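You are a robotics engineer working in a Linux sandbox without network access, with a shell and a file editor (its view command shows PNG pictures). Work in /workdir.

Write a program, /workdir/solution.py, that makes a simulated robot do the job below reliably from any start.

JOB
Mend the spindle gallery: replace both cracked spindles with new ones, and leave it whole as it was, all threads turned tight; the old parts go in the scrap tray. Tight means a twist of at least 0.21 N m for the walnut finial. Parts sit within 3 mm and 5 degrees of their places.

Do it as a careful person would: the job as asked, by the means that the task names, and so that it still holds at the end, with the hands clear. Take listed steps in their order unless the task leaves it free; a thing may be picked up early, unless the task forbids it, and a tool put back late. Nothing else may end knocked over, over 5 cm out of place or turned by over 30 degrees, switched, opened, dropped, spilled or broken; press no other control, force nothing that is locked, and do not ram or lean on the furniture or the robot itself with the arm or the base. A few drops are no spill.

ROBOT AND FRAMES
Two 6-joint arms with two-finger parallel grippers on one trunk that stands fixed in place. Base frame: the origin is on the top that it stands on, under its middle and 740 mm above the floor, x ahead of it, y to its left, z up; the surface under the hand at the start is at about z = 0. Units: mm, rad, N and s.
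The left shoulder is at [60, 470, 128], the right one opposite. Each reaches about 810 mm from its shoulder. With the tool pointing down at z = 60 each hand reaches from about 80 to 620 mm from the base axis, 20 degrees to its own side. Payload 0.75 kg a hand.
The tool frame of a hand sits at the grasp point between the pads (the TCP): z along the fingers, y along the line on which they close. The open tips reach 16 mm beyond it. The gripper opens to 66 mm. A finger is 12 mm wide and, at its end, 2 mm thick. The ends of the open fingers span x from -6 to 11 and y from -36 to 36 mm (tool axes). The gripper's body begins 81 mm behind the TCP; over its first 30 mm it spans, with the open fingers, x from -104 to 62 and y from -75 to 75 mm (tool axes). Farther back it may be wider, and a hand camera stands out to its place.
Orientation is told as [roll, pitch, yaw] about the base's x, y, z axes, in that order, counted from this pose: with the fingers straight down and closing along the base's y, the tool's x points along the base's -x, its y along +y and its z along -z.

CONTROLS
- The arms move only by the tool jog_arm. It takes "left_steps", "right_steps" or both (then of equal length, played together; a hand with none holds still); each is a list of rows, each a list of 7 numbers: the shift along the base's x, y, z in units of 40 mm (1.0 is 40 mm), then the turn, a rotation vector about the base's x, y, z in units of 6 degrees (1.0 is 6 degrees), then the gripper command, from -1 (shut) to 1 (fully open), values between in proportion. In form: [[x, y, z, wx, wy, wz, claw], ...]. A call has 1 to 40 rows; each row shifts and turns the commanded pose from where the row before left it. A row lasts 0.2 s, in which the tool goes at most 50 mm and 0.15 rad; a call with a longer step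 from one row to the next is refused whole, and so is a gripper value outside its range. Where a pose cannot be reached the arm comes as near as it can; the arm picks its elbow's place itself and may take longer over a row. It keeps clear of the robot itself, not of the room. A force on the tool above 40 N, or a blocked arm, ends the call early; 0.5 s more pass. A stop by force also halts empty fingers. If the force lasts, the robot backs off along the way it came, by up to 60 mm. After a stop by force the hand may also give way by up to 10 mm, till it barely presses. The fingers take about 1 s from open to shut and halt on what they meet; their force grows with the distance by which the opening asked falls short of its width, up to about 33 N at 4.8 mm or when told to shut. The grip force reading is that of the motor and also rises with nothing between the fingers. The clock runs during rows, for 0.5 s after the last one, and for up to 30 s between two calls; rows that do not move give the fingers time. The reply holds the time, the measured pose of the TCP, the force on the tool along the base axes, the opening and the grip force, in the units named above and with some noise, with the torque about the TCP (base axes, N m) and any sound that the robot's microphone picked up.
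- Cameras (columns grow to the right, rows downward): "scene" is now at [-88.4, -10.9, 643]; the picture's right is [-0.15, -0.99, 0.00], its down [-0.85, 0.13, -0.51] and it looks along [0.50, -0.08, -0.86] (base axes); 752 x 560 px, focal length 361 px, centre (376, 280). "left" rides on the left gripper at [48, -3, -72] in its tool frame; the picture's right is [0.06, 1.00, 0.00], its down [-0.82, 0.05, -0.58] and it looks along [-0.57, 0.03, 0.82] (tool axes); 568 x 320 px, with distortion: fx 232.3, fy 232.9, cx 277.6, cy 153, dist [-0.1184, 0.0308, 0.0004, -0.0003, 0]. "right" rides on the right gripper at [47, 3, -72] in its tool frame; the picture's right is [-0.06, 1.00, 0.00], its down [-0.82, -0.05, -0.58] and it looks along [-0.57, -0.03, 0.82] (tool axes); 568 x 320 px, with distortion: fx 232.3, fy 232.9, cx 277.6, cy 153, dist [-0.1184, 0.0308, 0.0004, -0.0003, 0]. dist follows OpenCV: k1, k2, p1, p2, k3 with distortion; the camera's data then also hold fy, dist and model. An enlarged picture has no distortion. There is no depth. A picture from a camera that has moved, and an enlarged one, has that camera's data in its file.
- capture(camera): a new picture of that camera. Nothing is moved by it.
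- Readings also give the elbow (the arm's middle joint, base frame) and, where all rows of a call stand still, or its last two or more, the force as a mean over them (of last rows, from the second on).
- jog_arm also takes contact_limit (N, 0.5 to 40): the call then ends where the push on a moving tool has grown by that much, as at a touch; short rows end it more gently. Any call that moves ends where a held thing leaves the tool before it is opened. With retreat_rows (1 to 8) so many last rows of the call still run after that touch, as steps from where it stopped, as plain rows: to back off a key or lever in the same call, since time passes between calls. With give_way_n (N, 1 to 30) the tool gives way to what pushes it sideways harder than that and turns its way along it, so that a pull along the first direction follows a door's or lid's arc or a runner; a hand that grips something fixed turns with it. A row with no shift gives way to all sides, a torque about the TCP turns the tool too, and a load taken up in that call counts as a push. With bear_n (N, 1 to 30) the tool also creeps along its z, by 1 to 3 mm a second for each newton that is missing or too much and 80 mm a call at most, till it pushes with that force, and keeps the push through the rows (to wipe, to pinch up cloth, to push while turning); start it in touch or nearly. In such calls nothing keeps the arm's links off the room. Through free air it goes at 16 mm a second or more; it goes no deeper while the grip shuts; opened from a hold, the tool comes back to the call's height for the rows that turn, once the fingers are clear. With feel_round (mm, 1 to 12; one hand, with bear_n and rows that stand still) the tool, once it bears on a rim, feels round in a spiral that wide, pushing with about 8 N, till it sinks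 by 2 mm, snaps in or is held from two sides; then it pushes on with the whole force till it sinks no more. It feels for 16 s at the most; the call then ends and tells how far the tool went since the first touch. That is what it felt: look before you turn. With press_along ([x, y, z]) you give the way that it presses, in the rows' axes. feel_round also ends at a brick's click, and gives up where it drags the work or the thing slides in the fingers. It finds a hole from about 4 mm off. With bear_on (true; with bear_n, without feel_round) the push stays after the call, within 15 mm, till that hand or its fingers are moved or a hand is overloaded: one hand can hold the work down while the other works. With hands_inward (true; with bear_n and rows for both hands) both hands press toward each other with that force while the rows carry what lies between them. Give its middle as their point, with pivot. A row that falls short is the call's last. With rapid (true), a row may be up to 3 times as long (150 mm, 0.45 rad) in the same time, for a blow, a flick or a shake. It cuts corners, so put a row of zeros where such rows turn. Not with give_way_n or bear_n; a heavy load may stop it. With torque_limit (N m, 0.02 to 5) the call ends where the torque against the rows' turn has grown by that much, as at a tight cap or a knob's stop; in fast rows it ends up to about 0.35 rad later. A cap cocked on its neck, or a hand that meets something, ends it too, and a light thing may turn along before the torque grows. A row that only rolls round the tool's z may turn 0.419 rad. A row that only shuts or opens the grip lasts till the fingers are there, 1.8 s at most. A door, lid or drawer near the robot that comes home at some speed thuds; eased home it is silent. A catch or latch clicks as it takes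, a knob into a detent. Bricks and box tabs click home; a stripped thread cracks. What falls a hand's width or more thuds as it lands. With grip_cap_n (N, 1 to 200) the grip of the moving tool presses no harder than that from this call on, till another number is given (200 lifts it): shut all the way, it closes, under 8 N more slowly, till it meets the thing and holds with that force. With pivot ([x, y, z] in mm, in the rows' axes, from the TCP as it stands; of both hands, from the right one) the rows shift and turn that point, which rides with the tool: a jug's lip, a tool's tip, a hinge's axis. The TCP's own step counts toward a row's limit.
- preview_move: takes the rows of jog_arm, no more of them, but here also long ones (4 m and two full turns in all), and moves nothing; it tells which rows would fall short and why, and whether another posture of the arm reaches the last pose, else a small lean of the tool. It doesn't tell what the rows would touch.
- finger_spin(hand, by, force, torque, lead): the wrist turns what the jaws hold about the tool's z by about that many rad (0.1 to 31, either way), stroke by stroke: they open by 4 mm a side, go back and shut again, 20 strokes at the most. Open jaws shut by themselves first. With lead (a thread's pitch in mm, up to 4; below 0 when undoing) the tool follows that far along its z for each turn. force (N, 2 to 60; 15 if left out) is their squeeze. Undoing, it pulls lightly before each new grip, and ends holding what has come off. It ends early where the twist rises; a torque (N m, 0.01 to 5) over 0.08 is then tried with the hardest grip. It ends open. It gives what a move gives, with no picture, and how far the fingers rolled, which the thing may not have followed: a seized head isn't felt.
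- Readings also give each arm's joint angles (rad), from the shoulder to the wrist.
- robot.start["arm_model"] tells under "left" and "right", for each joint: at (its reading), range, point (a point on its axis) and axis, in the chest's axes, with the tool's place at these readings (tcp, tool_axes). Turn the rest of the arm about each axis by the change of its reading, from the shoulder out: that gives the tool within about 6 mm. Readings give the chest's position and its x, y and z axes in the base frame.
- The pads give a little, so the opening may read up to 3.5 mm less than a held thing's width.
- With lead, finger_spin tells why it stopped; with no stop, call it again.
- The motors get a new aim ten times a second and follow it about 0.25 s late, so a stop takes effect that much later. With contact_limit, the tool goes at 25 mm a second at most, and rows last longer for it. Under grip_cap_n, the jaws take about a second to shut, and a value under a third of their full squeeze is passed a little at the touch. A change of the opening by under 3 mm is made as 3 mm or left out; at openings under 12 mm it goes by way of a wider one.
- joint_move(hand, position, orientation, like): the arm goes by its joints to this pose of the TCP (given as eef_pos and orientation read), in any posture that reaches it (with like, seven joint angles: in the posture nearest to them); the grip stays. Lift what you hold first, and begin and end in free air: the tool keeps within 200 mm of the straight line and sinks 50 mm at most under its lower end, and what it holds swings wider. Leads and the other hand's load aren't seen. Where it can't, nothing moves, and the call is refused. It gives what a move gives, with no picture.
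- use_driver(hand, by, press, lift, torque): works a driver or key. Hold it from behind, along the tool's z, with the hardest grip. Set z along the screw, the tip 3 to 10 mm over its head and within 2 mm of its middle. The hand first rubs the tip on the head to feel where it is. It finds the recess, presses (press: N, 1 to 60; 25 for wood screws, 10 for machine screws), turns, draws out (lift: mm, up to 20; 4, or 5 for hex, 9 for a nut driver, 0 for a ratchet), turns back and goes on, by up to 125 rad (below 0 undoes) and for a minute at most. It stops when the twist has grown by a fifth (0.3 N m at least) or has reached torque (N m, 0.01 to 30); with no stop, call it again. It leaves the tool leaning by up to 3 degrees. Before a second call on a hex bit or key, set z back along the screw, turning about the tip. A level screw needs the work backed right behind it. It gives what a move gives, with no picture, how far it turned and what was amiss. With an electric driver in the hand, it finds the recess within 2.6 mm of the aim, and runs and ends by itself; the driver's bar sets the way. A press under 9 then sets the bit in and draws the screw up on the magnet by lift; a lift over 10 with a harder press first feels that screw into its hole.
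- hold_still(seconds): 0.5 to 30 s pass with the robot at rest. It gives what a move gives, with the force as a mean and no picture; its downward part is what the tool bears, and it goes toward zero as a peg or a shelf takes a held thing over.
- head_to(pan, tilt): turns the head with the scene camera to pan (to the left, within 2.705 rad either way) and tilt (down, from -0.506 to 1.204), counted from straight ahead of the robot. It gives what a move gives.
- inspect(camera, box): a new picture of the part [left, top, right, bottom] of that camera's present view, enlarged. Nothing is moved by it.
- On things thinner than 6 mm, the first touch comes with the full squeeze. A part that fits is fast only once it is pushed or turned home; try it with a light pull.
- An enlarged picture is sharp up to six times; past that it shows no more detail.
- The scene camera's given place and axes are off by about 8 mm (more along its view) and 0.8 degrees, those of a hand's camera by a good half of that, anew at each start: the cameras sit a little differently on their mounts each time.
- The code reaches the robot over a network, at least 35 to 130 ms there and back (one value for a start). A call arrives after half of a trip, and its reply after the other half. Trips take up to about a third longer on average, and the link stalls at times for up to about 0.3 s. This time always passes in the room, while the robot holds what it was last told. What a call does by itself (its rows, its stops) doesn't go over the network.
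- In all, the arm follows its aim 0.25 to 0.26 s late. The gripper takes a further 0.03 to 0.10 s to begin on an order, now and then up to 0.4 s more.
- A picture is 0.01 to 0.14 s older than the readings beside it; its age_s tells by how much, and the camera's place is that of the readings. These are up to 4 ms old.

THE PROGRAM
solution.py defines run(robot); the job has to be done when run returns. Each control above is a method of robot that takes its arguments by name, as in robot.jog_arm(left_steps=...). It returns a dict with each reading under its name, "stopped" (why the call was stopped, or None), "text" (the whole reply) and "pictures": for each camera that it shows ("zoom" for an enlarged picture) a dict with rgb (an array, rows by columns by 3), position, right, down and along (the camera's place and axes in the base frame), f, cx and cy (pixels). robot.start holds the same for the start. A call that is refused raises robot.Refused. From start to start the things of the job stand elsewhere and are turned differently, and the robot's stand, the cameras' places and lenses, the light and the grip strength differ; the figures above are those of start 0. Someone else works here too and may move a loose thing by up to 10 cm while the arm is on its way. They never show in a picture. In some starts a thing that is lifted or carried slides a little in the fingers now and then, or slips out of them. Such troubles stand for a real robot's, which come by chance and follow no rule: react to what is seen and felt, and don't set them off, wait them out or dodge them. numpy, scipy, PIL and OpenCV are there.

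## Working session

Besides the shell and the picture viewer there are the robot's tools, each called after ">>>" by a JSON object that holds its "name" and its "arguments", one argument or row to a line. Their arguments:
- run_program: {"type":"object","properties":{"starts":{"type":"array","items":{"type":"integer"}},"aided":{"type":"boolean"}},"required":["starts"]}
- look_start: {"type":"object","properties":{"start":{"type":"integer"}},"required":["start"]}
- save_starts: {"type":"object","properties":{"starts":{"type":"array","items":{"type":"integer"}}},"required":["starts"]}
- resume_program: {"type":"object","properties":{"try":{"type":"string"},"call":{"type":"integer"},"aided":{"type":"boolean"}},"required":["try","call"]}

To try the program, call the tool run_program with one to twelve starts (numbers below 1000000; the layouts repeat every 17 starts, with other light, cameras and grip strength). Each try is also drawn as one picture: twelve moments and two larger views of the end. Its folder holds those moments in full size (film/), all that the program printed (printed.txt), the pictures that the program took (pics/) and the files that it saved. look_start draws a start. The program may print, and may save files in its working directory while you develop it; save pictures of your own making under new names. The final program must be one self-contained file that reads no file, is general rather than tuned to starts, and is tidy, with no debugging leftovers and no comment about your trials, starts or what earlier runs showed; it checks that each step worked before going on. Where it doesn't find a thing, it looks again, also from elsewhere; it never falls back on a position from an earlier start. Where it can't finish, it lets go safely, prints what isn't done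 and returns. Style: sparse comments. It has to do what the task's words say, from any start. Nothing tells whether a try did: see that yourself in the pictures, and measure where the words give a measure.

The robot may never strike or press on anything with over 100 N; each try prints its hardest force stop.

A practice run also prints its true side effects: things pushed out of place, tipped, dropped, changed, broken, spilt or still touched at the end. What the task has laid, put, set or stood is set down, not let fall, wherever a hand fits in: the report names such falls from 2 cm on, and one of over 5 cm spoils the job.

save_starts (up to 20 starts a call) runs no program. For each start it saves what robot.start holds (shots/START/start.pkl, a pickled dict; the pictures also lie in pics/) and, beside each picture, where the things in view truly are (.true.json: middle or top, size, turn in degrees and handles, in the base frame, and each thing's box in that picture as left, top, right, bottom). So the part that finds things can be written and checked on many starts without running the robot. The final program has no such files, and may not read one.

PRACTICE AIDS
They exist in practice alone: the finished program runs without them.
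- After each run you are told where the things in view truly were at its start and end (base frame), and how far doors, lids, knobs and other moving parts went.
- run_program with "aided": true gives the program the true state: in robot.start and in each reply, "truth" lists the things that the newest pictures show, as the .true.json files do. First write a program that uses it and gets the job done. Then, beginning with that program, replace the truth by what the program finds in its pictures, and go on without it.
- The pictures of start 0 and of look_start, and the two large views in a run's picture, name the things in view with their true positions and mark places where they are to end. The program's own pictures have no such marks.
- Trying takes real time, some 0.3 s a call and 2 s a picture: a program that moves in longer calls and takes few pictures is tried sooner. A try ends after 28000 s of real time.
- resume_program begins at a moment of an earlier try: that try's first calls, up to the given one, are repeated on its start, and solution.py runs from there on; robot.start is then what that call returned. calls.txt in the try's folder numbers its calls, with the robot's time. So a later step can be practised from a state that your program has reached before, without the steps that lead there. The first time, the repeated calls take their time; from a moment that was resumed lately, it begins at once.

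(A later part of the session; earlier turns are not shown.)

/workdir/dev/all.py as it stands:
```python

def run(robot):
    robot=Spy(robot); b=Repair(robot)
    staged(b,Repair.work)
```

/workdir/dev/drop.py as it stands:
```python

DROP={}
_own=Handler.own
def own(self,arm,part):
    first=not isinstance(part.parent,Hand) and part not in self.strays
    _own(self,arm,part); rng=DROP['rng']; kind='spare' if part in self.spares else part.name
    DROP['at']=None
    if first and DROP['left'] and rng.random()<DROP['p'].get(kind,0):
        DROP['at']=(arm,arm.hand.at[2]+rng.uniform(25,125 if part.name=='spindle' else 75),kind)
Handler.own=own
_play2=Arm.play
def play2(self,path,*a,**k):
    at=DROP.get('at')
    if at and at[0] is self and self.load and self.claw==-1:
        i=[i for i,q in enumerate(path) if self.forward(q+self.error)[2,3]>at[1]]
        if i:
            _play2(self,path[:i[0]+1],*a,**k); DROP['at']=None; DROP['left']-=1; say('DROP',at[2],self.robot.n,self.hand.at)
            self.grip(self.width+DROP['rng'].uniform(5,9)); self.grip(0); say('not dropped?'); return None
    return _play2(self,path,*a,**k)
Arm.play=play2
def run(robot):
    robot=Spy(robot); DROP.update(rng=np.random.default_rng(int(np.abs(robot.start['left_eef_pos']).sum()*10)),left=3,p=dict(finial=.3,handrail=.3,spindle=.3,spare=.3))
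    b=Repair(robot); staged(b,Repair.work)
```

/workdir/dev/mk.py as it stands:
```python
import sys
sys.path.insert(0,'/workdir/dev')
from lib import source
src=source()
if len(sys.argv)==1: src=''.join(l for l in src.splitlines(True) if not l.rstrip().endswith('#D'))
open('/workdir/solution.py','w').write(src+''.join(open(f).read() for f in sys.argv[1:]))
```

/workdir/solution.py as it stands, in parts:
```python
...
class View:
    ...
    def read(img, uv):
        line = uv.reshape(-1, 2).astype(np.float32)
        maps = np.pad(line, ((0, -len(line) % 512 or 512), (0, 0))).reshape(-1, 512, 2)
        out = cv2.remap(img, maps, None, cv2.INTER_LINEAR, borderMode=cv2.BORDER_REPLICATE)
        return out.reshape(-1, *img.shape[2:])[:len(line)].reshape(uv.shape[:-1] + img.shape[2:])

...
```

```bash
cd /workdir && sed -n 200,640p src/f_job.py; cat dev/hooks.py
```

```text
    # ------------------------------------------------------------ the finial

    def finial_grasp(self, arm, twist, offset=0.0):
        T = tool_pose(self.finial.at + UP * FINIAL_GRIP, arm.azimuth(self.finial.at))
        q = arm.solve(T)
        if q is None:
            raise OutOfReach("the finial is out of reach")
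        return T @ pose(yaw=twist - arm.spin * q[5]) @ pose([-offset, 0, 0])

    def finial_height(self):
        return apply(inv(self.base.world), self.finial.at)[2] - RAIL_TOP

    def regrip(self, arm, twist, offset=0.0):
        """Take the finial on its stud afresh, with the wrist at this angle."""
        if np.linalg.norm(arm.hand.at - self.finial.at - UP * FINIAL_GRIP) > 12:
            self.reach_for(arm, self.finial, lambda: self.finial_grasp(arm, 0.0, offset), 55)
        elif arm.claw == -1:
            arm.press(0)
            arm.grip(52)
        if abs(twist - arm.twist) > 0.05:
            arm.roll(twist - arm.twist, 0.4)
        self.belief.loosen(self.finial, spread(0, 0, 0, 0.1))
        self.belief.loosen(self.base, flat(1.0, 1.0))
        self.settle(arm, self.finial, lambda: self.finial_grasp(arm, twist, offset), 0.8)
        self.shut_on(arm, self.finial, 33)

    def stroke(self, arm, angle, step, torque, force=3.5):
        """Turn the finial on its stud, bearing down so that the gallery stays put."""
        arm.press(force)
        before = arm.twist
        stopped = arm.roll(angle, step, torque_limit=torque)
        self.finial.T = shifted(self.finial.T, UP * PITCH * (before - arm.twist) / (2 * np.pi))
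        print("   stroke %.2f" % self.finial_height(), self.base.at, "%.1f" % (yaw_of(self.base.T) / DEG), arm.torque, "%.2f" % arm.twist)  #D
        return stopped

    def comes_off(self, arm):
        """Pull a little, and see whether the finial leaves the gallery behind."""
        finial, base = self.finial, self.base
        arm.press(0)
        self.belief.loosen(finial, spread(0, 0, 0, 0.5))
        self.belief.loosen(base, flat(1.0, 1.0))
        self.find(arm, base)
        before, start, saved = self.finial_height(), arm.hand.T, self.belief.save()
        self.own(arm, finial)
        self.lift(arm, 8)
        rise = arm.hand.at[2] - start[2, 3]
        base.T = shifted(base.T, UP * rise / 2)
        self.belief.loosen(base, spread(1, 0.5, 1, 4))
        self.belief.loosen(finial, spread(0, 0, 0, 2))
        seen = self.look(arm, base)
        print("   pull", before, self.finial_height(), rise, base.at)  #D
        if seen and self.finial_height() > before + 3 and base.at[2] < 2:
            base.T = pose(base.at * [1, 1, 0], yaw=yaw_of(base.T))
            self.belief.reset(base, flat(1.5, 0.5))
            return True
        arm.load = 0.0
        arm.move(shifted(start, -UP * 4), step=2.0, learn=False)
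        self.belief.restore(saved)
        return False

    def unscrew(self):
        arm = self.stud_arm
        self.regrip(arm, 0.0, PAD_MIDDLE)
        self.stroke(arm, -1.0, 0.05, 0.6, 5)
        for _ in range(16):
            self.regrip(arm, ROLL_LIMIT)
            height = self.finial_height()
            last = height > SURELY_ON - 0.3
            angle = ROLL_LIMIT + arm.twist
            self.stroke(arm, -(angle if last else min(angle, (SURELY_ON - height) / PITCH * 2 * np.pi)), 0.3, 0.2)
            if last and self.comes_off(arm):
                return self.lift(arm, 20)
        raise Trouble("the finial does not come off")

    def set_finial_aside(self, arm):
        """Stand it on the bench, leaving room for the handrail."""
        rail, user, reserved = self.rail, self.stud_arm, []
        if rail.parent is self.base and not self.swapped():
            reserved = [Node(rail.name, self.spot_for(user, rail, inv(grasp_at(UP * RAIL_GRIP, 0.0)), user), RAIL)]
        self.put_aside(arm, self.finial, user, reserved)

    def lower_in(self, arm, part, seat, over, top, watch, depth=5.0, then=None):
        """Lower a held part past the height at which it meets its seat. over(h) holds it h above the seat."""
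        lead = np.zeros(3)

        def offset():
            return part.at - apply(self.base.world, seat)

        for attempt in range(8):
            for _ in range(3):
                arm.home(shifted(over(top + 2.5), lead), 0.45)
                watch()
                if np.hypot(*(offset() - lead)[:2]) < 0.6 and abs(offset()[2] - top - 2.5) < 1.5:
                    break
            before = offset()  #D
            arm.move(shifted(over(top - depth), lead), step=1.2, learn=False)
            if then:
                then(attempt)
            self.belief.loosen(part, in_fingers(part, 0.5, 0.7, 0.2))
            watch()
            miss = offset() * [1, 1, 0]
            print("   lower", part.name, top, attempt, before, offset(), "tilt %.1f" % (tilt_of(part.world) / DEG))  #D
            if offset()[2] < top - 1.8:
                return
            lead = lead - 0.6 * miss if np.linalg.norm(miss - lead) > 1 else 1.3 * heading(2.4 * attempt)
            self.unthread(arm)
            arm.move(shifted(arm.hand.T, UP * 4), step=2.0, learn=False)
        raise Trouble(f"the {part.name} does not go in")

    def unthread(self, arm):
        """Turn back a held finial that may have caught the thread."""
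        stud = apply(self.base.world, UP * STUD_TOP)
        if self.finial in self.held(arm) and np.linalg.norm(self.finial.at - stud) < 8 and arm.twist > 0:
            arm.roll(-ROLL_LIMIT - arm.twist, 0.3, torque_limit=0.3)

    def start_thread(self, arm):
        part = self.finial

        def over(height):
            p = apply(self.base.world, UP * (RAIL_TOP + height))
            q = arm.solve(upright_at(part.T, p, arm.azimuth(p)))
            if q is None:
                raise OutOfReach("the stud is out of reach")
            return upright_at(part.T, p, arm.azimuth(p) + ROLL_LIMIT + arm.spin * q[5])

        def first_turn(attempt):
            arm.press(min(4.0 + 2 * attempt, 9))
            arm.roll(ROLL_LIMIT - arm.twist, 0.2, torque_limit=0.2)

        self.park(self.other(arm))
        self.travel(arm, self.above(arm, over(10) @ pose([-30, 0, 0]), 40))
        self.belief.loosen(part, in_fingers(part, 1.5, 2))
        self.find(arm, self.base)
        if not self.well_held(part):
            return
        arm.move(self.above(arm, over(10), 15), over(16))
        self.lower_in(arm, part, UP * RAIL_TOP, over, STUD_TOP - RAIL_TOP, lambda: self.find(arm, self.base), 5, first_turn)
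        truth(self.robot, "base", "finial")  #D
        self.disown(arm, part, self.base, pose(UP * (RAIL_TOP + THREAD_LENGTH - PITCH * (arm.twist + ROLL_LIMIT) / (2 * np.pi))))
        self.belief.loosen(part, spread(0, 0, 0, 0.4))

    def screw_down(self):
        arm = self.stud_arm
        for _ in range(14):
            self.regrip(arm, -ROLL_LIMIT)
            stopped = self.stroke(arm, ROLL_LIMIT - arm.twist, 0.25 if self.finial_height() > 2 else 0.1, 0.13)
            if stopped and self.finial_height() < 1.5 and self.tighten(arm):
                self.tight = True
                return self.lift(arm, 45)
        raise Trouble("the finial does not come tight")

    def tighten(self, arm):
        """Turn on in small steps till the wrist feels the wanted twist, and open the fingers under that load."""
        self.regrip(arm, 0.0, PAD_MIDDLE)
        arm.press(5)
        for _ in range(40):
            arm.roll(0.04, 0.04)
            print("   twist %.2f" % arm.twist, arm.torque, arm.width)  #D
            if arm.torque[2] > TIGHT:
                arm.grip(60)
                arm.press(0)
                return True
        return False

    # ------------------------------------------------------------ the handrail

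    def take_rail(self):
        """Take it by its middle, the way round that spares the wrist at the gallery."""
        arm, rail = self.stud_arm, self.rail
        ends = sorted((0, np.pi), key=lambda a: abs(wrap(yaw_of(self.base.T) + a - arm.azimuth(self.base.at))))
        G, = self.choose(arm, [(grasp_at(UP * RAIL_GRIP, a),) for a in ends], lambda G: rail.world @ G, 55,
                         self.group(rail.chain()[-1]))
        self.take(arm, rail, G, 32)

    def seat_rail(self, arm):
        rail = self.rail

        def over(height, aside=0.0):
            return self.base.world @ pose([0, aside, RAIL_SEAT + height], yaw=end) @ inv(rail.T)

        def watch():
            self.belief.loosen(self.base, flat(0.5, 0.2))
            self.find(arm, self.base, more=[self.view(around=self.gallery_box())])

        end = np.pi * (abs(wrap(tool_yaw(self.base.world @ inv(rail.T)) - arm.azimuth(self.base.at))) > 2.7)
        self.park(self.other(arm))
        self.travel(arm, self.above(arm, over(30, 60 * np.sign(apply(inv(self.base.world), arm.shoulder)[1])), 20))
        self.belief.loosen(rail, in_fingers(rail, 2, 1.5, 0.3))
        self.find(arm, self.base)
        if not self.well_held(rail):
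            return
        arm.move(self.above(arm, over(30), 12), over(33))
        for top in (STUD_TOP - RAIL_SEAT, TENON):
            self.lower_in(arm, rail, UP * RAIL_SEAT, over, top, watch, 6)
        self.push_home(arm, rail, pose(UP * RAIL_SEAT, yaw=end), over, watch)
        truth(self.robot, "base", "handrail")  #D

    def push_home(self, arm, part, seat, over, watch):
        """Bring a part that has entered its seat all the way down, see that it is, and let go."""
        for force in (4, 8, 14):
            arm.move(over(-2), step=1.5, learn=False)
            arm.press(force)
            self.belief.loosen(part, in_fingers(part, 0.7, 0.7))
            watch()
            off = inv(self.base.world @ seat) @ part.world
            print("   home", part.name, off[:3, 3], tilt_of(off) / DEG)  #D
            if off[2, 3] < 2.2 and tilt_of(off) < (1.2 if part is self.rail else 4) * DEG:
                self.let_go(arm, part, OPENING[part.name], self.base, seat)
                return self.lift(arm, 45)
        raise Trouble(f"the {part.name} does not go all the way down")

    # ------------------------------------------------------------ the spindles

    def slot(self, x):
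        return apply(self.base.world, [x, 0, BASE_TOP - TENON])

    def empty_slots(self):
        filled = [p.T[0, 3] for p in self.parts if p.name == "spindle" and p.parent is self.base]
        return [x for x in SLOTS if x not in filled]

    def aslant_first(self, options):
        """Options that begin with a yaw; those go first from which the camera sees past the neighbouring spindles."""
        return sorted(options, key=lambda o: abs(wrap(o[0] - yaw_of(self.base.T), np.pi)) < 28 * DEG)

    def collar_grasp(self, foot, part, leans=LEANS):
        """The yaw and lean with which the left hand holds a spindle that stands there."""
        p = foot + UP * COLLAR_GRIP
        options = self.aslant_first([(yaw, lean) for lean in leans for yaw in turns(self.left.azimuth(p), 10)])
        return self.choose(self.left, options, lambda *o: grasp_at(p, *o), 36, [part], 30, 8)

    def pull(self, part, leans=LEANS):
        yaw, lean = self.collar_grasp(part.at, part, leans)
        self.take(self.left, part, grasp_at(UP * COLLAR_GRIP, yaw - yaw_of(part.world), lean), 18)

    def take_spare(self):
        """Take a new spindle with a lean that also suits the slot it is meant for."""
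        part, leans = next(s for s in self.spares if s.parent is self.holder), list(LEANS)
        while True:
            _, lean = self.collar_grasp(self.slot(self.empty_slots()[0]), part, leans)
            with contextlib.suppress(OutOfReach):
                self.collar_grasp(part.at, part, [lean])
                break
            leans.remove(lean)
        self.pull(part, [lean])

    def scrap(self, part):
        arm, tray = self.right, self.tray
        earlier = self.group(tray)[1:]

        def lying(across, end, height):
            T = tray.world @ pose([across, 0, 13.5 + height], yaw=end) @ LYING @ pose(-middle(part))
            return min((T @ pose(yaw=a) @ inv(part.T) for a in turns(0, 2)), key=lean_of)

        def free(*option):
            return all(s.distance(apply(lying(*option) @ part.T, surface(part))).min() > 1 for s in earlier)

        ends = sorted((-np.pi / 2, np.pi / 2), key=lambda a: abs(wrap(tool_yaw(lying(0, a, 0)) - arm.azimuth(tray.at))))
        options = ((x, end, h) for h in (0, 10, 20) for x in (-20, 20, -30, 30, 0) for end in ends if free(x, end, h))
        self.park(self.left)
        across, end, height = self.choose(arm, options, lying, 30, [part], 25, 5)
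        self.travel(arm, lying(across, end, height + 80))
        self.belief.loosen(part, in_fingers(part, 2, 3))
        self.find(arm, tray)
        arm.home(lying(across, end, height + 16), 1.5)
        self.find(arm, tray)
        arm.move(lying(across, end, height + 2), step=2.0, learn=False)
        print("   down", apply(inv(tray.world), apply(part.world, middle(part))))  #D
        self.let_go(arm, part, 30, tray, inv(tray.world) @ part.world)
        self.belief.loosen(part, flat(8, 5))
        self.lift(arm, 60)
        self.look(arm, tray)

    def insert(self, part):
        arm, x = self.left, self.empty_slots()[0]
        self.park(self.right)
        yaw, = self.choose(arm, self.aslant_first([(y,) for y in turns(arm.azimuth(self.slot(x)), 5)]),
                           lambda y: upright_at(part.T, self.slot(x), y), 36, [part], 30, 8)

        def over(height):
            return upright_at(part.T, self.slot(x) + UP * height, yaw)

        def watch():
            around = apply(part.world, grid((-45, 45), (-45, 45), (0, 20)))
            self.find(arm, self.base, around, [self.view(around=np.vstack([around, around + UP * 70]))])

        self.travel(arm, self.above(arm, over(TENON), 130))
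        self.belief.loosen(part, in_fingers(part, 2, 2))
        self.find(arm, self.base)
        arm.move(self.above(arm, over(TENON), 115), self.above(arm, over(TENON), 35))
        watch()
        arm.move(over(TENON + 15), over(TENON + 5))
        seat = pose([x, 0, BASE_TOP - TENON])
        self.lower_in(arm, part, seat[:3, 3], over, TENON, watch, 6)
        self.push_home(arm, part, seat, over, watch)

    # ------------------------------------------------------------ parts that lie or are held the wrong way

    def grasps(self, arm, part):
        """Ways for an arm to hold a part: a rank (0 suits its next use), the tool's pose in its frame, its width."""
        mine = arm is self.stud_arm
        if part is self.finial:
            return [(3 * (not mine) + abs(lean) / 30, tool_pose(middle(part), yaw, lean * DEG) @ pose(-UP * 6), 33)
                    for lean in (0, 15, 30, 52, -52, 70, -70, 90) for yaw in turns()]
        if part is self.rail:
            faces = zip((0, 4, 8, 4) if mine else (8, 0, 4, 0), range(4), (32, 18, 32, 18))
            return [(rank + abs(abs(x) - (0 if mine else 60)) / 60 + abs(lean) / 30,
                     rolled(part, k * np.pi / 2) @ grasp_at((x, 0, 9), end, lean * DEG, 11), size)
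                    for rank, k, size in faces for x in (0, 60, -60, 105, -105) for end in (0, np.pi) for lean in (0, 18, -18, 34)]
        ranks = {54: 2, 101.5: 1} if arm is self.left else {54: 0, 101.5: 1}
        kinds = [(rank + abs(slant) / 20, height, (90 + slant) * DEG * side, 7.5) for height, rank in ranks.items()
                 for slant in (0, 18, -18, 33, -33) for side in ((1, -1) if height > 54 else (1,))]
        if arm is self.left:
            kinds.append((0, COLLAR_GRIP, self.collar_grasp(self.slot(self.empty_slots()[0]), part)[1], 0))
        return [(rank, rolled(part, end) @ grasp_at(UP * height, yaw, lean, short), 18)
                for rank, height, lean, short in kinds for end in (0, np.pi) for yaw in turns()]

    def pick_up(self, part):
        ways = {arm: [] for arm in self.arms}
        for arm in self.arms:
            for rank, G, size in self.grasps(arm, part):
                T = part.world @ G
                if lean_of(T) < 42 * DEG and abs(T[2, 1]) < 0.3:
                    cost = rank + 0.5 * lean_of(T) + 3 * abs(T[2, 1]) + 0.05 * abs(wrap(tool_yaw(T) - arm.azimuth(part.at)))
                    ways[arm].append((cost, G, size))
            ways[arm].sort(key=lambda way: way[0])
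        for arm in sorted((arm for arm in self.arms if ways[arm]), key=lambda arm: ways[arm][0][0]):
            try:
                _, G, size = self.choose(arm, ways[arm], lambda _, G, size: part.world @ G, OPENING[part.name], [part], 25, 6)
            except OutOfReach:
                continue
            say("   pick", arm.side, part.name, G[:3, 3], G[:3, 2], "lean %.0f" % (lean_of(part.world @ G) / DEG))  #D
            return self.take(arm, part, G, size)
        raise Trouble(f"neither hand can get at the {part.name}")

    def pass_on(self, arm, part):
        self.hand_over(arm, part, self.grasps(self.other(arm), part))

    # ------------------------------------------------------------ the order of work

    def swapped(self):
        return bool(self.cracked) and all(s.parent is self.tray for s in self.cracked) and not self.empty_slots()

    def well_held(self, part):
        """Whether the finial or the handrail sits straight enough in the fingers to go on the stud."""
        tool, (lean, offset) = inv(part.T), (6, 4) if part is self.finial else (12, 20)
        print("   held", part.name, "%.1f" % (lean_of(tool) / DEG), tool[:3, 3])  #D
        return lean_of(tool) < lean * DEG and np.hypot(*tool[:2, 3]) < offset

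    def step_with(self, arm, part):
        """What is to be done with a part in this hand."""
        from_above = lean_of(inv(part.T)) < 50 * DEG
        due = self.swapped() and arm is self.stud_arm and self.spare_reach(arm) > 0 and self.well_held(part)
        if part is self.finial:
            return (self.start_thread if due and self.rail.parent is self.base else self.set_finial_aside), arm
        if part is self.rail and arm is self.stud_arm and from_above:
            return (self.seat_rail, arm) if due else (self.put_aside, arm, part, arm)
        if part in self.spares and arm is self.left and from_above:
            return self.insert, part
        if part in self.cracked and arm is self.right:
            return self.scrap, part
        return self.pass_on, arm, part

    def next_step(self):
        """What is to be done next, as a method and its arguments."""
        base, rail, finial = self.base, self.rail, self.finial
        if self.in_doubt or not self.spares:
            return (self.take_stock if self.in_doubt else self.survey),
        for arm in self.arms:
            for part in self.held(arm):
                return self.step_with(arm, part)
        if self.strays:
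            return self.pick_up, self.strays[0]
        if self.tight:
            shift, swing = self.way_home()
            return (self.put_back if np.linalg.norm(shift) > 30 or abs(swing) > 15 * DEG else self.check_result),
        if self.spare_reach(self.stud_arm) < (13 if finial.parent is base and not self.cracked else 0):
            return self.bring_within_reach,
        if not self.swapped():
            if finial.parent is base:
                return self.unscrew,
            if rail.parent is base:
                return self.take_rail,
            if not self.cracked:
                return self.find_cracked,
            old = [s for s in self.cracked if s.parent is base]
            return (self.pull, old[0]) if old else (self.take_spare,)
        if rail.parent is not base:
            return self.take_rail,
        return (self.screw_down,) if finial.parent is base else (self.pick_up, finial)

    def undone(self):
        old = sum(s.parent is not self.tray for s in self.cracked) if self.cracked else 2
        points = {f"{old} cracked spindle(s) not in the scrap tray": old,
                  "new spindles not in the gallery": not self.spares or any(s.parent is not self.base for s in self.spares),
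                  "handrail not on the gallery": self.rail.parent is not self.base,
                  "finial not screwed tight": not self.tight}
        return [point for point, open_ in points.items() if open_] or ["last check of the gallery and its place"]

    def give_up(self):
        """Put down what the hands hold, and take them away."""
        failures = Trouble, self.robot.Refused
        for arm in self.arms:
            with contextlib.suppress(*failures):
                self.back_off(arm)
                for part in self.held(arm):
                    self.put_aside(arm, part, arm)
            with contextlib.suppress(*failures):
                for part in self.held(arm):
                    arm.touch_down(arm.hand.at[2])
                    self.let_go(arm, part, OPEN_WIDTH, None, part.world)
                self.back_off(arm)
                self.park(arm)
        print("Not done:", "; ".join(self.undone()))

    def work(self):
        troubles = 0
        for _ in range(MOST_STEPS):
            step, *arguments = self.next_step()
            print("STEP", step.__name__, self.robot.n)  #D
            checkpoint(self, "%03d_%s" % (self.robot.n, step.__name__))  #D
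            try:
                step(*arguments)
            except (Trouble, self.robot.Refused) as trouble:
                print(f"{step.__name__}: {trouble}")
                say("TROUBLE", self.robot.n, step.__name__, trouble)  #D
                print(traceback.format_exc())  #D
                self.in_doubt, troubles = True, troubles + 1
            if self.done or troubles > MOST_TROUBLES:
                break
        if not self.done:
            say("GIVING UP", self.undone())  #D
            self.give_up()


def run(robot):
    Repair(robot).work()


# ---- development hooks
import pickle, time
np.set_printoptions(precision=2, suppress=True, linewidth=220)
import builtins, os, traceback
QUIET=[os.getcwd().find('/workdir/dev')<0]
def say(*a): builtins.print(*a); print(*a) if QUIET[0] else None
def print(*a):
    if QUIET[0]:
        with open('log.txt','a') as f: builtins.print(*a,file=f)
    else: builtins.print(*a)
_N=[0]; _T0=time.process_time()
def _draw(view,things,blockers):
    im=view.rgb.copy(); im[view.blind]=im[view.blind]*0.7+np.array([0,0,60]); sc=1.5 if im.shape[1]<700 else 1.14
    im=cv2.resize(im,None,fx=sc,fy=sc,interpolation=cv2.INTER_CUBIC)
    o=Outline(view,things,blockers,5); uv=view.project(o.placed(o.P)); r,c=o.search(uv,1.0)
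    for p,a,b in zip(uv,r,c):
        cv2.circle(im,tuple((((p+.5)*sc-.5)*16).round().astype(int)),12,(0,255,0) if abs(a)<1.2 and b>.25 else (255,0,255),-1,cv2.LINE_AA,4)
    return im
_init=Fit.__init__
def _fit(self,belief,views,things,blockers=(),coarse=True):
    _init(self,belief,views,things,blockers,coarse); _N[0]+=1
    names=sorted({t.name for t in things})
    print('  fit',_N[0],[v.camera.chain()[v.camera.name=='zoom'].name[:5]+'z'*(v.camera.name=='zoom') for v in views],' '.join('%s %d/%.2f'%(n[:7],*self.support(*[t for t in things if t.name==n])) for n in names),'z %.1f'%self.surprise)
    for k,v in enumerate(views):
        im=_draw(v,things,blockers); cv2.putText(im,'%d'%_N[0],(5,22),0,.8,(255,255,0),2); cv2.imwrite('fit%03d_%d.jpg'%(_N[0],k),im[...,::-1])
Fit.__init__=_fit
def _short(r,side):
    return '%s F%s M%s w%.1f g%.0f t%.0f'%(np.array(r[side+'_eef_pos']),np.array(r[side+'_force']),np.array(r[side+'_torque']),r[side+'_width'],r[side+'_finger_force'],r['t'])
class Spy:
    def __init__(self,robot): self._r=robot; self.start=robot.start; self.Refused=robot.Refused; self.n=0; self.truth=robot.start.get('truth')
    def __getattr__(self,name):
        f=getattr(self._r,name)
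        def g(**k):
            r=f(**k); self.n+=1
            if r.get('truth'): self.truth=r['truth']
            opts={a:b for a,b in k.items() if not a.endswith('steps')}
            if name not in('capture','inspect') and ((opts and name!='joint_move') or r['stopped'] or 'out of reach' in r['text'] or 'sound' in r['text'] or 'heard' in r['text']):
                side=k.get('hand') or ('left' if 'left_steps' in k else 'right')
                print(' #%d'%self.n,name,opts,_short(r,side),'|',r['stopped'],'|',[l for l in r['text'].split('\n') if not l.startswith(('stop','left_','right_','t:','chest','head pan','left joints','right joints'))])
            return r
        return g
def truth(robot,*names):
    for t in robot.truth or []:
        if 'centre' in t and any(n in t['name'] for n in names): print('    TRUE',t['name'],t['centre'],t['yaw'],t['tilt'])
def show(n):
    T=n.world; print('    est ',n.name,T[:3,3],'yaw %.1f tilt %.1f'%(yaw_of(T)/DEG,tilt_of(T)/DEG))
import io
class _P(pickle.Pickler):
    def persistent_id(self,o):
        if isinstance(o,Spy): return ('robot',)
        if isinstance(o,type) and globals().get(o.__name__) is o and o.__module__==Spy.__module__: return ('class',o.__name__)
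def _vget(v): return dict(pic=dict(rgb=cv2.imencode('.jpg',v.rgb,[cv2.IMWRITE_JPEG_QUALITY,92])[1],f=v.f[0],fy=v.f[1],cx=v.c[0]+.5,cy=v.c[1]+.5,dist=v.dist),camera=v.camera,blind=np.packbits(v.blind))
def _vset(v,d):
    if 'pic' not in d: return vars(v).update(d)
    v.__init__(dict(d['pic'],rgb=cv2.imdecode(d['pic']['rgb'],1)),d['camera']); v.blind=np.unpackbits(d['blind'])[:v.blind.size].reshape(v.blind.shape)>0
View.__getstate__=_vget; View.__setstate__=_vset
def checkpoint(b,name):
    with open('ck_%s.pkl'%name,'wb') as f: _P(f).dump((b,b.robot.n,_N[0]))
    print('CHECKPOINT',name,'call',b.robot.n)
def resume(robot,path):
    class U(pickle.Unpickler):
        def persistent_load(self,p): return robot if p[0]=='robot' else globals()[p[1]]
    b,robot.n,_N[0]=U(open('/workdir/runs/'+path,'rb')).load(); return b
VERBOSE=[False]
_play=Arm.play
def play(self,path,*a,**k):
    r=_play(self,path,*a,**k)
    if VERBOSE[0]:
        print('      play n%d dq'%len(path),((self.q-path[-1])*1e3).round(1),'dx',(self.forward(self.q)[:3,3]-self.forward(path[-1])[:3,3]).round(1),'bias',(self.bias*1e3).round(1),'fr',self.friction.round(2))
    return r
Arm.play=play
def staged(b,*stages):
    try:
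        for s in stages: s(b)
    except Exception as e:
        checkpoint(b,'crash'); print(traceback.format_exc()); say('FAILED',b.robot.n,repr(e),[l.split()[-1] for l in traceback.format_exc().split('\n') if ', in ' in l][1:])

Hole.facing=1
_resume=resume
def resume(robot,path):
    b=_resume(robot,path)
    if not hasattr(b,'strays'):
        b.strays=[]; b.cracked=getattr(b,"cracked",0) or []; b.home=shifted(b.base.T,-getattr(b,'carried',0)); b.in_doubt=b.done=False; b.tight=getattr(b,'tight',False)
        b.rail.shapes=list(RAIL); b.stud_arm=max(b.arms,key=lambda a:b.upright_reach(a,b.base.at))
        for x,s in list(b.spindles.items()):
            if s in b.spares: b.spindles[x]=b.cracked[[k for k in b.spindles if b.spindles[k] in b.spares+b.cracked].index(x)]
    return b
```

```bash
cd /workdir && python3 dev/mk.py dev/hooks.py dev/all.py && python3 -c "import ast;ast.parse(open('solution.py').read())" && wc solution.py
```

```text
  2281  13337 110810 solution.py
```

>>> {"name": "run_program", "arguments": {
  "starts": [2007,2010,2039,2012]
}}

```text
start 2007: the program ran to its end; ended at 1026 s after 494 calls; force stops 0; side effects: none; picture: runs/049_start2007/film.png
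truly, at the start (base frame, mm): oak rail base middle [323.0, -38.0, 77.0], turned -128.0 degrees; oak spindle middle [401.0, 62.0, 78.0], turned -128.0 degrees; oak spindle middle [280.0, 292.0, 70.0], turned -99.0 degrees; oak spindle middle [349.0, -5.0, 78.0], turned -128.0 degrees; oak spindle middle [272.0, 243.0, 70.0], turned -99.0 degrees; oak spindle middle [271.0, -104.0, 78.0], turned -128.0 degrees; oak spindle middle [245.0, -137.0, 78.0], turned -128.0 degrees; oak handrail middle [323.0, -38.0, 135.0], turned -128.0 degrees; walnut finial middle [323.0, -38.0, 161.0], turned -128.0 degrees; cracked spindle middle [375.0, 29.0, 78.0], turned -128.0 degrees; cracked spindle middle [297.0, -71.0, 78.0], turned -128.0 degrees; scrap tray top [300.0, -309.0, 4.0], turned -120.0 degrees; spindle holder middle [344.0, 256.0, 11.0], turned -99.0 degrees; scrap tray middle [300.0, -309.0, 15.0], turned -120.0 degrees; leaflet middle [621.0, -6.0, 133.0], turned -88.0 degrees
truly, at the end (base frame, mm): oak rail base middle [302.0, -44.0, 77.0], turned -130.0 degrees; oak spindle middle [383.0, 52.0, 78.0], turned -130.0 degrees; oak spindle middle [275.0, -76.0, 78.0], turned 165.0 degrees; oak spindle middle [329.0, -12.0, 78.0], turned -130.0 degrees; oak spindle middle [356.0, 20.0, 78.0], turned -144.0 degrees; oak spindle middle [248.0, -108.0, 78.0], turned -130.0 degrees; oak spindle middle [221.0, -140.0, 78.0], turned -130.0 degrees; oak handrail middle [302.0, -44.0, 135.0], turned -130.0 degrees; walnut finial middle [302.0, -44.0, 161.0], turned -168.0 degrees; cracked spindle middle [313.0, -287.0, 13.0], turned -120.0 degrees; cracked spindle middle [289.0, -325.0, 13.0], turned -121.0 degrees; scrap tray top [300.0, -309.0, 4.0], turned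 -120.0 degrees; walnut brace middle [333.0, 575.0, 18.0], turned -90.0 degrees; walnut brace middle [295.0, 575.0, 18.0], turned -90.0 degrees; scrap tray middle [300.0, -309.0, 15.0], turned -120.0 degrees; walnut brace middle [371.0, 575.0, 18.0], turned -90.0 degrees
   pick right finial [ 0.   0.  22.5] [ 0.  0. -1.] lean 0

start 2010: the program ran to its end; ended at 948 s after 428 calls; force stops 0; side effects: none; picture: runs/049_start2010/film.png
truly, at the start (base frame, mm): oak rail base middle [196.0, 45.0, 77.0], turned -78.0 degrees; oak spindle middle [170.0, 168.0, 78.0], turned -78.0 degrees; oak spindle middle [141.0, 349.0, 70.0], turned -82.0 degrees; oak spindle middle [187.0, 86.0, 78.0], turned -78.0 degrees; oak spindle middle [147.0, 299.0, 70.0], turned -82.0 degrees; oak spindle middle [214.0, -37.0, 78.0], turned -78.0 degrees; oak spindle middle [223.0, -78.0, 78.0], turned -78.0 degrees; oak handrail middle [196.0, 45.0, 135.0], turned -78.0 degrees; walnut finial middle [196.0, 45.0, 161.0], turned -78.0 degrees; cracked spindle middle [178.0, 127.0, 78.0], turned -78.0 degrees; cracked spindle middle [205.0, 4.0, 78.0], turned -78.0 degrees; scrap tray top [157.0, -280.0, 4.0], turned -128.0 degrees; spindle holder middle [212.0, 333.0, 11.0], turned -82.0 degrees; scrap tray middle [157.0, -280.0, 15.0], turned -128.0 degrees; leaflet middle [451.0, 20.0, 133.0], turned -86.0 degrees; walnut brace middle [283.0, 575.0, 18.0], turned -90.0 degrees
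truly, at the end (base frame, mm): oak rail base middle [193.0, 55.0, 77.0], turned -81.0 degrees; oak spindle middle [173.0, 179.0, 78.0], turned -81.0 degrees; oak spindle middle [200.0, 14.0, 78.0], turned 73.0 degrees; oak spindle middle [186.0, 97.0, 78.0], turned -81.0 degrees; oak spindle middle [180.0, 138.0, 78.0], turned -88.0 degrees; oak spindle middle [206.0, -28.0, 78.0], turned -81.0 degrees; oak spindle middle [213.0, -69.0, 78.0], turned -81.0 degrees; oak handrail middle [193.0, 55.0, 135.0], turned -81.0 degrees; walnut finial middle [193.0, 55.0, 161.0], turned -74.0 degrees; cracked spindle middle [141.0, -300.0, 13.0], turned -128.0 degrees; cracked spindle middle [167.0, -263.0, 13.0], turned -128.0 degrees; scrap tray top [157.0, -280.0, 4.0], turned -128.0 degrees; walnut brace middle [321.0, 575.0, 18.0], turned -90.0 degrees; walnut brace middle [283.0, 575.0, 18.0], turned -90.0 degrees; walnut brace middle [245.0, 575.0, 18.0], turned -90.0 degrees; spindle holder middle [212.0, 334.0, 11.0], turned -83.0 degrees
   pick left finial [ 0.   0.  22.5] [ 0.  0. -1.] lean 0

start 2039: the program ran to its end; ended at 891 s after 439 calls; force stops 0; side effects: none; picture: runs/049_start2039/film.png
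truly, at the start (base frame, mm): oak rail base middle [198.0, 6.0, 77.0], turned -62.0 degrees; oak spindle middle [138.0, 117.0, 78.0], turned -62.0 degrees; oak spindle middle [248.0, 274.0, 70.0], turned -98.0 degrees; oak spindle middle [178.0, 43.0, 78.0], turned -62.0 degrees; oak spindle middle [241.0, 225.0, 70.0], turned -98.0 degrees; oak spindle middle [237.0, -68.0, 78.0], turned -62.0 degrees; oak spindle middle [257.0, -105.0, 78.0], turned -62.0 degrees; oak handrail middle [198.0, 6.0, 135.0], turned -62.0 degrees; walnut finial middle [198.0, 6.0, 161.0], turned -62.0 degrees; cracked spindle middle [158.0, 80.0, 78.0], turned -62.0 degrees; cracked spindle middle [218.0, -31.0, 78.0], turned -62.0 degrees; scrap tray top [221.0, -312.0, 4.0], turned -113.0 degrees; spindle holder middle [313.0, 240.0, 11.0], turned -98.0 degrees; scrap tray middle [221.0, -312.0, 15.0], turned -113.0 degrees; leaflet middle [579.0, -8.0, 133.0], turned -88.0 degrees
truly, at the end (base frame, mm): oak rail base middle [194.0, 19.0, 77.0], turned -60.0 degrees; oak spindle middle [132.0, 129.0, 78.0], turned -61.0 degrees; oak spindle middle [215.0, -18.0, 78.0], turned -165.0 degrees; oak spindle middle [173.0, 56.0, 78.0], turned -61.0 degrees; oak spindle middle [152.0, 92.0, 78.0], turned -176.0 degrees; oak spindle middle [235.0, -54.0, 78.0], turned -60.0 degrees; oak spindle middle [256.0, -91.0, 78.0], turned -60.0 degrees; oak handrail middle [194.0, 19.0, 135.0], turned -60.0 degrees; walnut finial middle [194.0, 19.0, 161.0], turned -136.0 degrees; cracked spindle middle [210.0, -337.0, 13.0], turned -113.0 degrees; cracked spindle middle [226.0, -300.0, 13.0], turned -113.0 degrees; scrap tray top [221.0, -312.0, 4.0], turned -113.0 degrees; walnut brace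 middle [333.0, 575.0, 18.0], turned -90.0 degrees; walnut brace middle [295.0, 575.0, 18.0], turned -90.0 degrees; walnut brace middle [371.0, 575.0, 18.0], turned -90.0 degrees; walnut brace middle [257.0, 575.0, 18.0], turned -90.0 degrees
   pick left finial [ 0.   0.  22.5] [ 0.  0. -1.] lean 0

start 2012: the program ran to its end; ended at 926 s after 440 calls; force stops 0; side effects: none; picture: runs/049_start2012/film.png
truly, at the start (base frame, mm): oak rail base middle [241.0, -19.0, 77.0], turned -57.0 degrees; oak spindle middle [172.0, 87.0, 78.0], turned -57.0 degrees; oak spindle middle [164.0, 265.0, 70.0], turned -67.0 degrees; oak spindle middle [218.0, 16.0, 78.0], turned -57.0 degrees; oak spindle middle [184.0, 219.0, 70.0], turned -67.0 degrees; oak spindle middle [287.0, -89.0, 78.0], turned -57.0 degrees; oak spindle middle [311.0, -124.0, 78.0], turned -57.0 degrees; oak handrail middle [241.0, -19.0, 135.0], turned -57.0 degrees; walnut finial middle [241.0, -19.0, 161.0], turned -57.0 degrees; cracked spindle middle [195.0, 51.0, 78.0], turned -57.0 degrees; cracked spindle middle [264.0, -54.0, 78.0], turned -57.0 degrees; scrap tray top [215.0, -306.0, 4.0], turned -79.0 degrees; spindle holder middle [237.0, 270.0, 11.0], turned -67.0 degrees; scrap tray middle [215.0, -306.0, 15.0], turned -79.0 degrees; leaflet middle [575.0, 121.0, 133.0], turned -102.0 degrees
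truly, at the end (base frame, mm): oak rail base middle [229.0, -23.0, 77.0], turned -57.0 degrees; oak spindle middle [160.0, 83.0, 78.0], turned -57.0 degrees; oak spindle middle [183.0, 47.0, 78.0], turned 5.0 degrees; oak spindle middle [206.0, 12.0, 78.0], turned -57.0 degrees; oak spindle middle [252.0, -58.0, 78.0], turned -67.0 degrees; oak spindle middle [275.0, -93.0, 78.0], turned -57.0 degrees; oak spindle middle [298.0, -128.0, 78.0], turned -57.0 degrees; oak handrail middle [229.0, -23.0, 135.0], turned -57.0 degrees; walnut finial middle [229.0, -23.0, 161.0], turned -43.0 degrees; cracked spindle middle [221.0, -329.0, 13.0], turned -79.0 degrees; cracked spindle middle [211.0, -287.0, 13.0], turned -79.0 degrees; scrap tray top [215.0, -306.0, 4.0], turned -79.0 degrees; walnut brace middle [333.0, 575.0, 18.0], turned -90.0 degrees; walnut brace middle [295.0, 575.0, 18.0], turned -90.0 degrees; walnut brace middle [371.0, 575.0, 18.0], turned -90.0 degrees; walnut brace middle [257.0, 575.0, 18.0], turned -90.0 degrees
   pick right finial [ 0.   0.  22.5] [ 0.  0. -1.] lean 0
```

```bash
cd /workdir/runs && for d in 049_*; do echo == $d; grep -E "^STEP" $d/log.txt | awk '{printf "%s:%s ",$2,$3}'; echo; grep -E "held|home|warmth|spares|lower|down|carried|pull " $d/log.txt | grep -v "STEP\|CHECK" ; done | cut -c1-220
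```

```text
== 049_start2007
take_stock:0 survey:5 unscrew:9 set_finial_aside:95 take_rail:109 put_aside:119 find_cracked:134 pull:136 pass_on:151 scrap:165 pull:174 pass_on:189 scrap:202 take_spare:211 insert:221 take_spare:255 insert:267 take_rail
   spares [0.97 0.97 0.04 0.13 0.04 0.02 0.02 0.01]
   pull 7.783537452085142 15.591783109595951 8.08607721107225 [316.7  -43.52   0.35]
   down [ 141.38 -218.87   -1.57]
   down [ 441.93 -399.98   -0.22]
   warmth [0.85 0.88 0.52 0.95 0.54 0.9 ]
   down [-19.91   0.19  15.81]
   down [20.43 -0.75 15.37]
   lower spindle 10.0 0 [ 0.23  0.32 13.35] [-0.12  0.11  1.94] tilt 0.3
   home spindle [-0.05 -0.27  0.02] 0.8093895521974208
   lower spindle 10.0 0 [-0.14 -0.12 12.11] [ 1.7  -1.68 10.11] tilt 0.3
   lower spindle 10.0 1 [-0.62  0.25 11.54] [-0.16  0.23  5.86] tilt 0.4
   home spindle [0.14 0.16 3.04] 0.254081598819941
   home spindle [ 0.03  0.17 -0.1 ] 0.5163682737567977
   held handrail 0.2 [ 2.15 -0.23 21.18]
   held handrail 0.3 [ 1.47  0.1  21.78]
   lower handrail 28.0 0 [ 0.18 -0.16 30.84] [ 0.37  0.16 21.31] tilt 0.1
   lower handrail 10.0 0 [ 0.05  0.   13.57] [ 0.09 -0.38  4.12] tilt 0.0
   home handrail [-0.15 -0.15  0.08] 0.027468900917549076
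   held finial 0.1 [ 0.12  0.52 22.57]
   held finial 0.6 [-0.11  0.26 23.21]
   lower finial 10.0 0 [-0.15 -0.11 12.23] [ 0.17 -0.51  4.72] tilt 0.8
== 049_start2010
take_stock:0 survey:5 unscrew:9 set_finial_aside:91 take_rail:105 put_aside:116 find_cracked:130 pull:132 pass_on:144 scrap:158 pull:167 pass_on:180 scrap:194 take_spare:203 insert:218 take_spare:241 insert:251 take_rail
   spares [0.96 0.96 0.03 0.07 0.04 0.01 0.01 0.01]
   pull 7.841535111071181 14.44398960205092 7.610327540161421 [193.68  46.05   0.37]
   down [371.67 338.98   1.35]
   down [431.7  389.11   2.88]
   warmth [0.94 0.54 0.94 0.55 0.92 0.89]
   down [-20.91  -0.45  15.3 ]
   down [19.91  0.92 14.26]
   lower spindle 10.0 0 [-0.04  0.36 12.84] [-0.35  0.24  4.13] tilt 0.2
   home spindle [-0.23 -0.24 -0.06] 0.2985964754556375
   lower spindle 10.0 0 [-0.16  0.31 11.79] [0.33 0.13 4.52] tilt 0.3
   home spindle [ 0.06  0.41 -0.2 ] 0.05111127392264732
   held handrail 0.1 [ 2.08  0.36 20.52]
   held handrail 0.4 [ 1.52  0.01 20.56]
   lower handrail 28.0 0 [ 0.64 -0.05 31.47] [-0.29 -0.34 22.46] tilt 0.3
   lower handrail 10.0 0 [-0.24  0.33 12.63] [-0.06 -0.4   4.09] tilt 0.2
   home handrail [0.4  0.01 0.  ] 0.02109246153066564
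   held finial 0.1 [-0.03  0.4  22.25]
   held finial 0.6 [-0.18  0.26 22.31]
   lower finial 10.0 0 [-0.   -0.37 12.61] [-1.24  1.37  4.41] tilt 1.3
== 049_start2012
take_stock:0 survey:5 unscrew:9 set_finial_aside:86 take_rail:100 put_aside:111 find_cracked:125 pull:127 pass_on:141 scrap:154 pull:163 pass_on:175 scrap:188 take_spare:199 insert:209 take_spare:242 insert:251 take_rail
   spares [0.98 0.96 0.06 0.15 0.04 0.04 0.01 0.01]
   pull 7.822063332356549 17.471351755228994 10.261046482190238 [244.95 -27.19   0.55]
   down [ 160.45 -157.07   -0.91]
   down [ 421.53 -357.26    0.31]
   warmth [0.96 0.64 1.07 0.62 1.   0.95]
   down [-19.94  -0.27  15.43]
   down [18.69  0.19 16.58]
   lower spindle 10.0 0 [-0.46 -0.28 12.02] [ 0.3  -0.18  5.66] tilt 0.1
   home spindle [ 0.35 -0.27 -0.54] 0.18050238962087606
   lower spindle 10.0 0 [-0.83  0.29 13.12] [ 0.18 -0.07  7.79] tilt 0.3
   home spindle [-0.41 -0.45  0.28] 0.7506481711084962
   held handrail 0.2 [-2.27 -0.96 20.43]
   held handrail 0.4 [-2.62 -0.17 20.57]
   lower handrail 28.0 0 [ 0.2   0.15 30.25] [-0.11 -0.06 21.06] tilt 0.2
   lower handrail 10.0 0 [-0.25  0.16 13.07] [0.08 0.3  4.75] tilt 0.2
   home handrail [-0.04  0.12  0.08] 0.1604665658871825
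   held finial 0.1 [-0.33 -0.56 22.15]
   held finial 0.7 [-0.33 -0.67 22.77]
   lower finial 10.0 0 [ 0.04 -0.48 12.06] [ 0.19 -0.84  4.75] tilt 0.8
== 049_start2039
take_stock:0 survey:5 unscrew:9 set_finial_aside:95 take_rail:107 put_aside:118 find_cracked:132 pull:134 pass_on:143 scrap:156 pull:165 pass_on:175 scrap:188 take_spare:197 insert:207 take_spare:252 insert:261 take_rail
   spares [0.9  0.97 0.02 0.06 0.02 0.01 0.01 0.01]
   pull 8.508559744547199 17.567849140360977 9.583560330770354 [192.65  16.2    0.71]
   down [330.84  78.76  -3.36]
   down [421.72 368.78  -2.46]
   warmth [0.79 0.45 0.81 0.47 0.8  0.8 ]
   down [-19.74  -0.15  14.57]
   down [18.34  1.42 14.77]
   lower spindle 10.0 0 [-0.41  0.15 12.88] [-0.03  0.64  3.46] tilt 0.4
   home spindle [-0.32  0.14 -0.64] 0.5209342462601628
   lower spindle 10.0 0 [-0.1   0.36 11.9 ] [0.24 0.14 1.9 ] tilt 0.5
   home spindle [ 0.44  0.13 -0.6 ] 0.2904260923692515
   held handrail 0.2 [ 3.11 -0.11 20.08]
   held handrail 0.1 [ 2.03 -0.04 20.76]
   lower handrail 28.0 0 [-0.26 -0.22 29.91] [ 0.17 -0.89 22.52] tilt 0.2
   lower handrail 10.0 0 [ 0.21 -0.27 12.07] [ 0.5  -0.54  6.06] tilt 0.2
   home handrail [ 0.15 -0.1   0.01] 0.1992978820635621
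   held finial 0.2 [-0.47  0.12 23.84]
   held finial 0.5 [-0.33 -0.16 24.29]
   lower finial 10.0 0 [-0.05  0.41 12.27] [-0.57  0.73  5.47] tilt 0.7
```

View /workdir/runs/049_start2007/film.png

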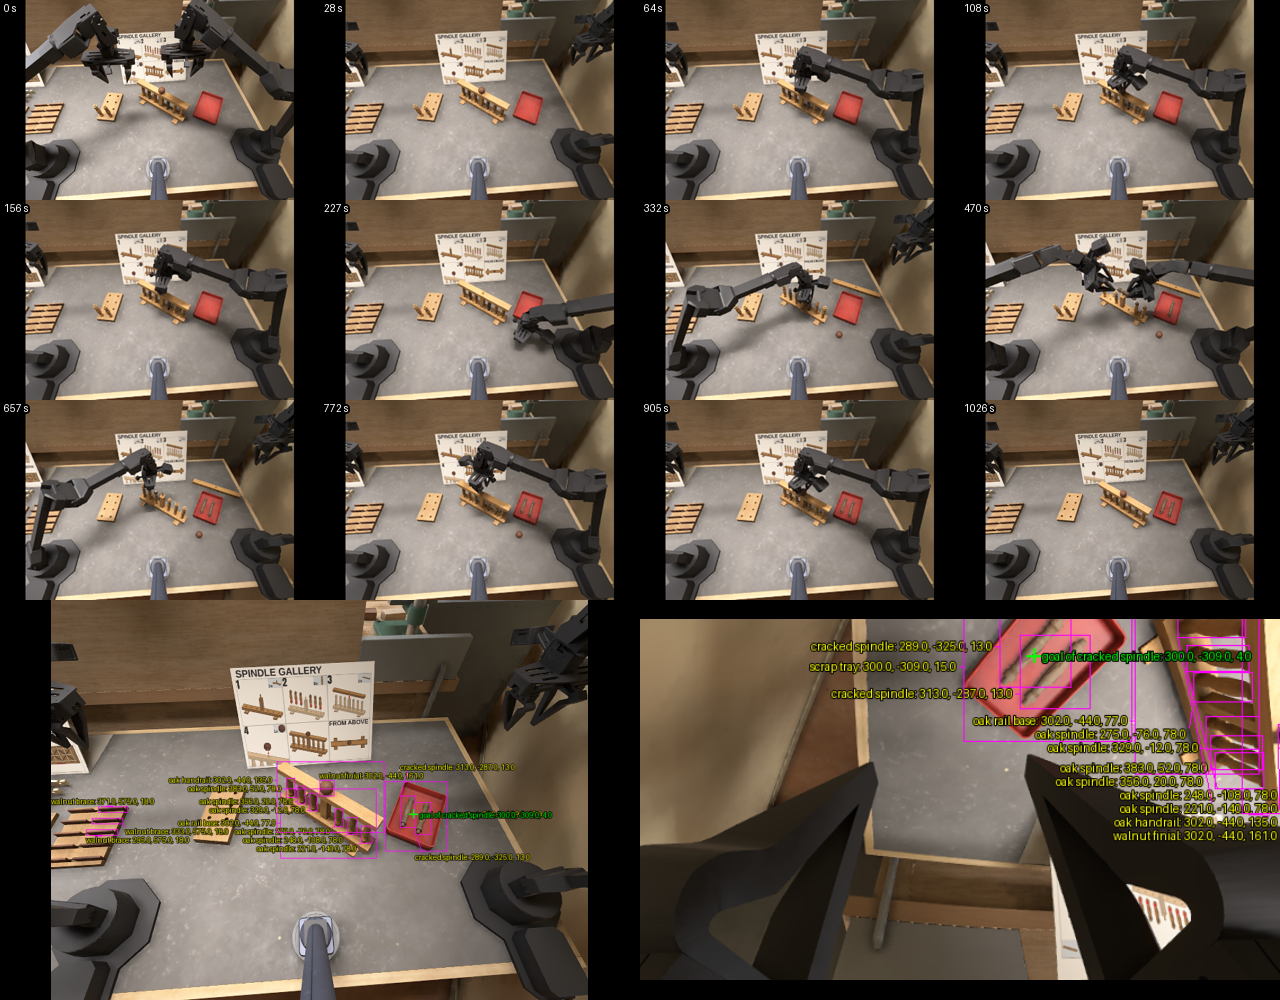

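```bash
cd /workdir && cp -r src src_v4 && python3 dev/mk.py dev/hooks.py dev/drop.py
```

```text
(no output)
```

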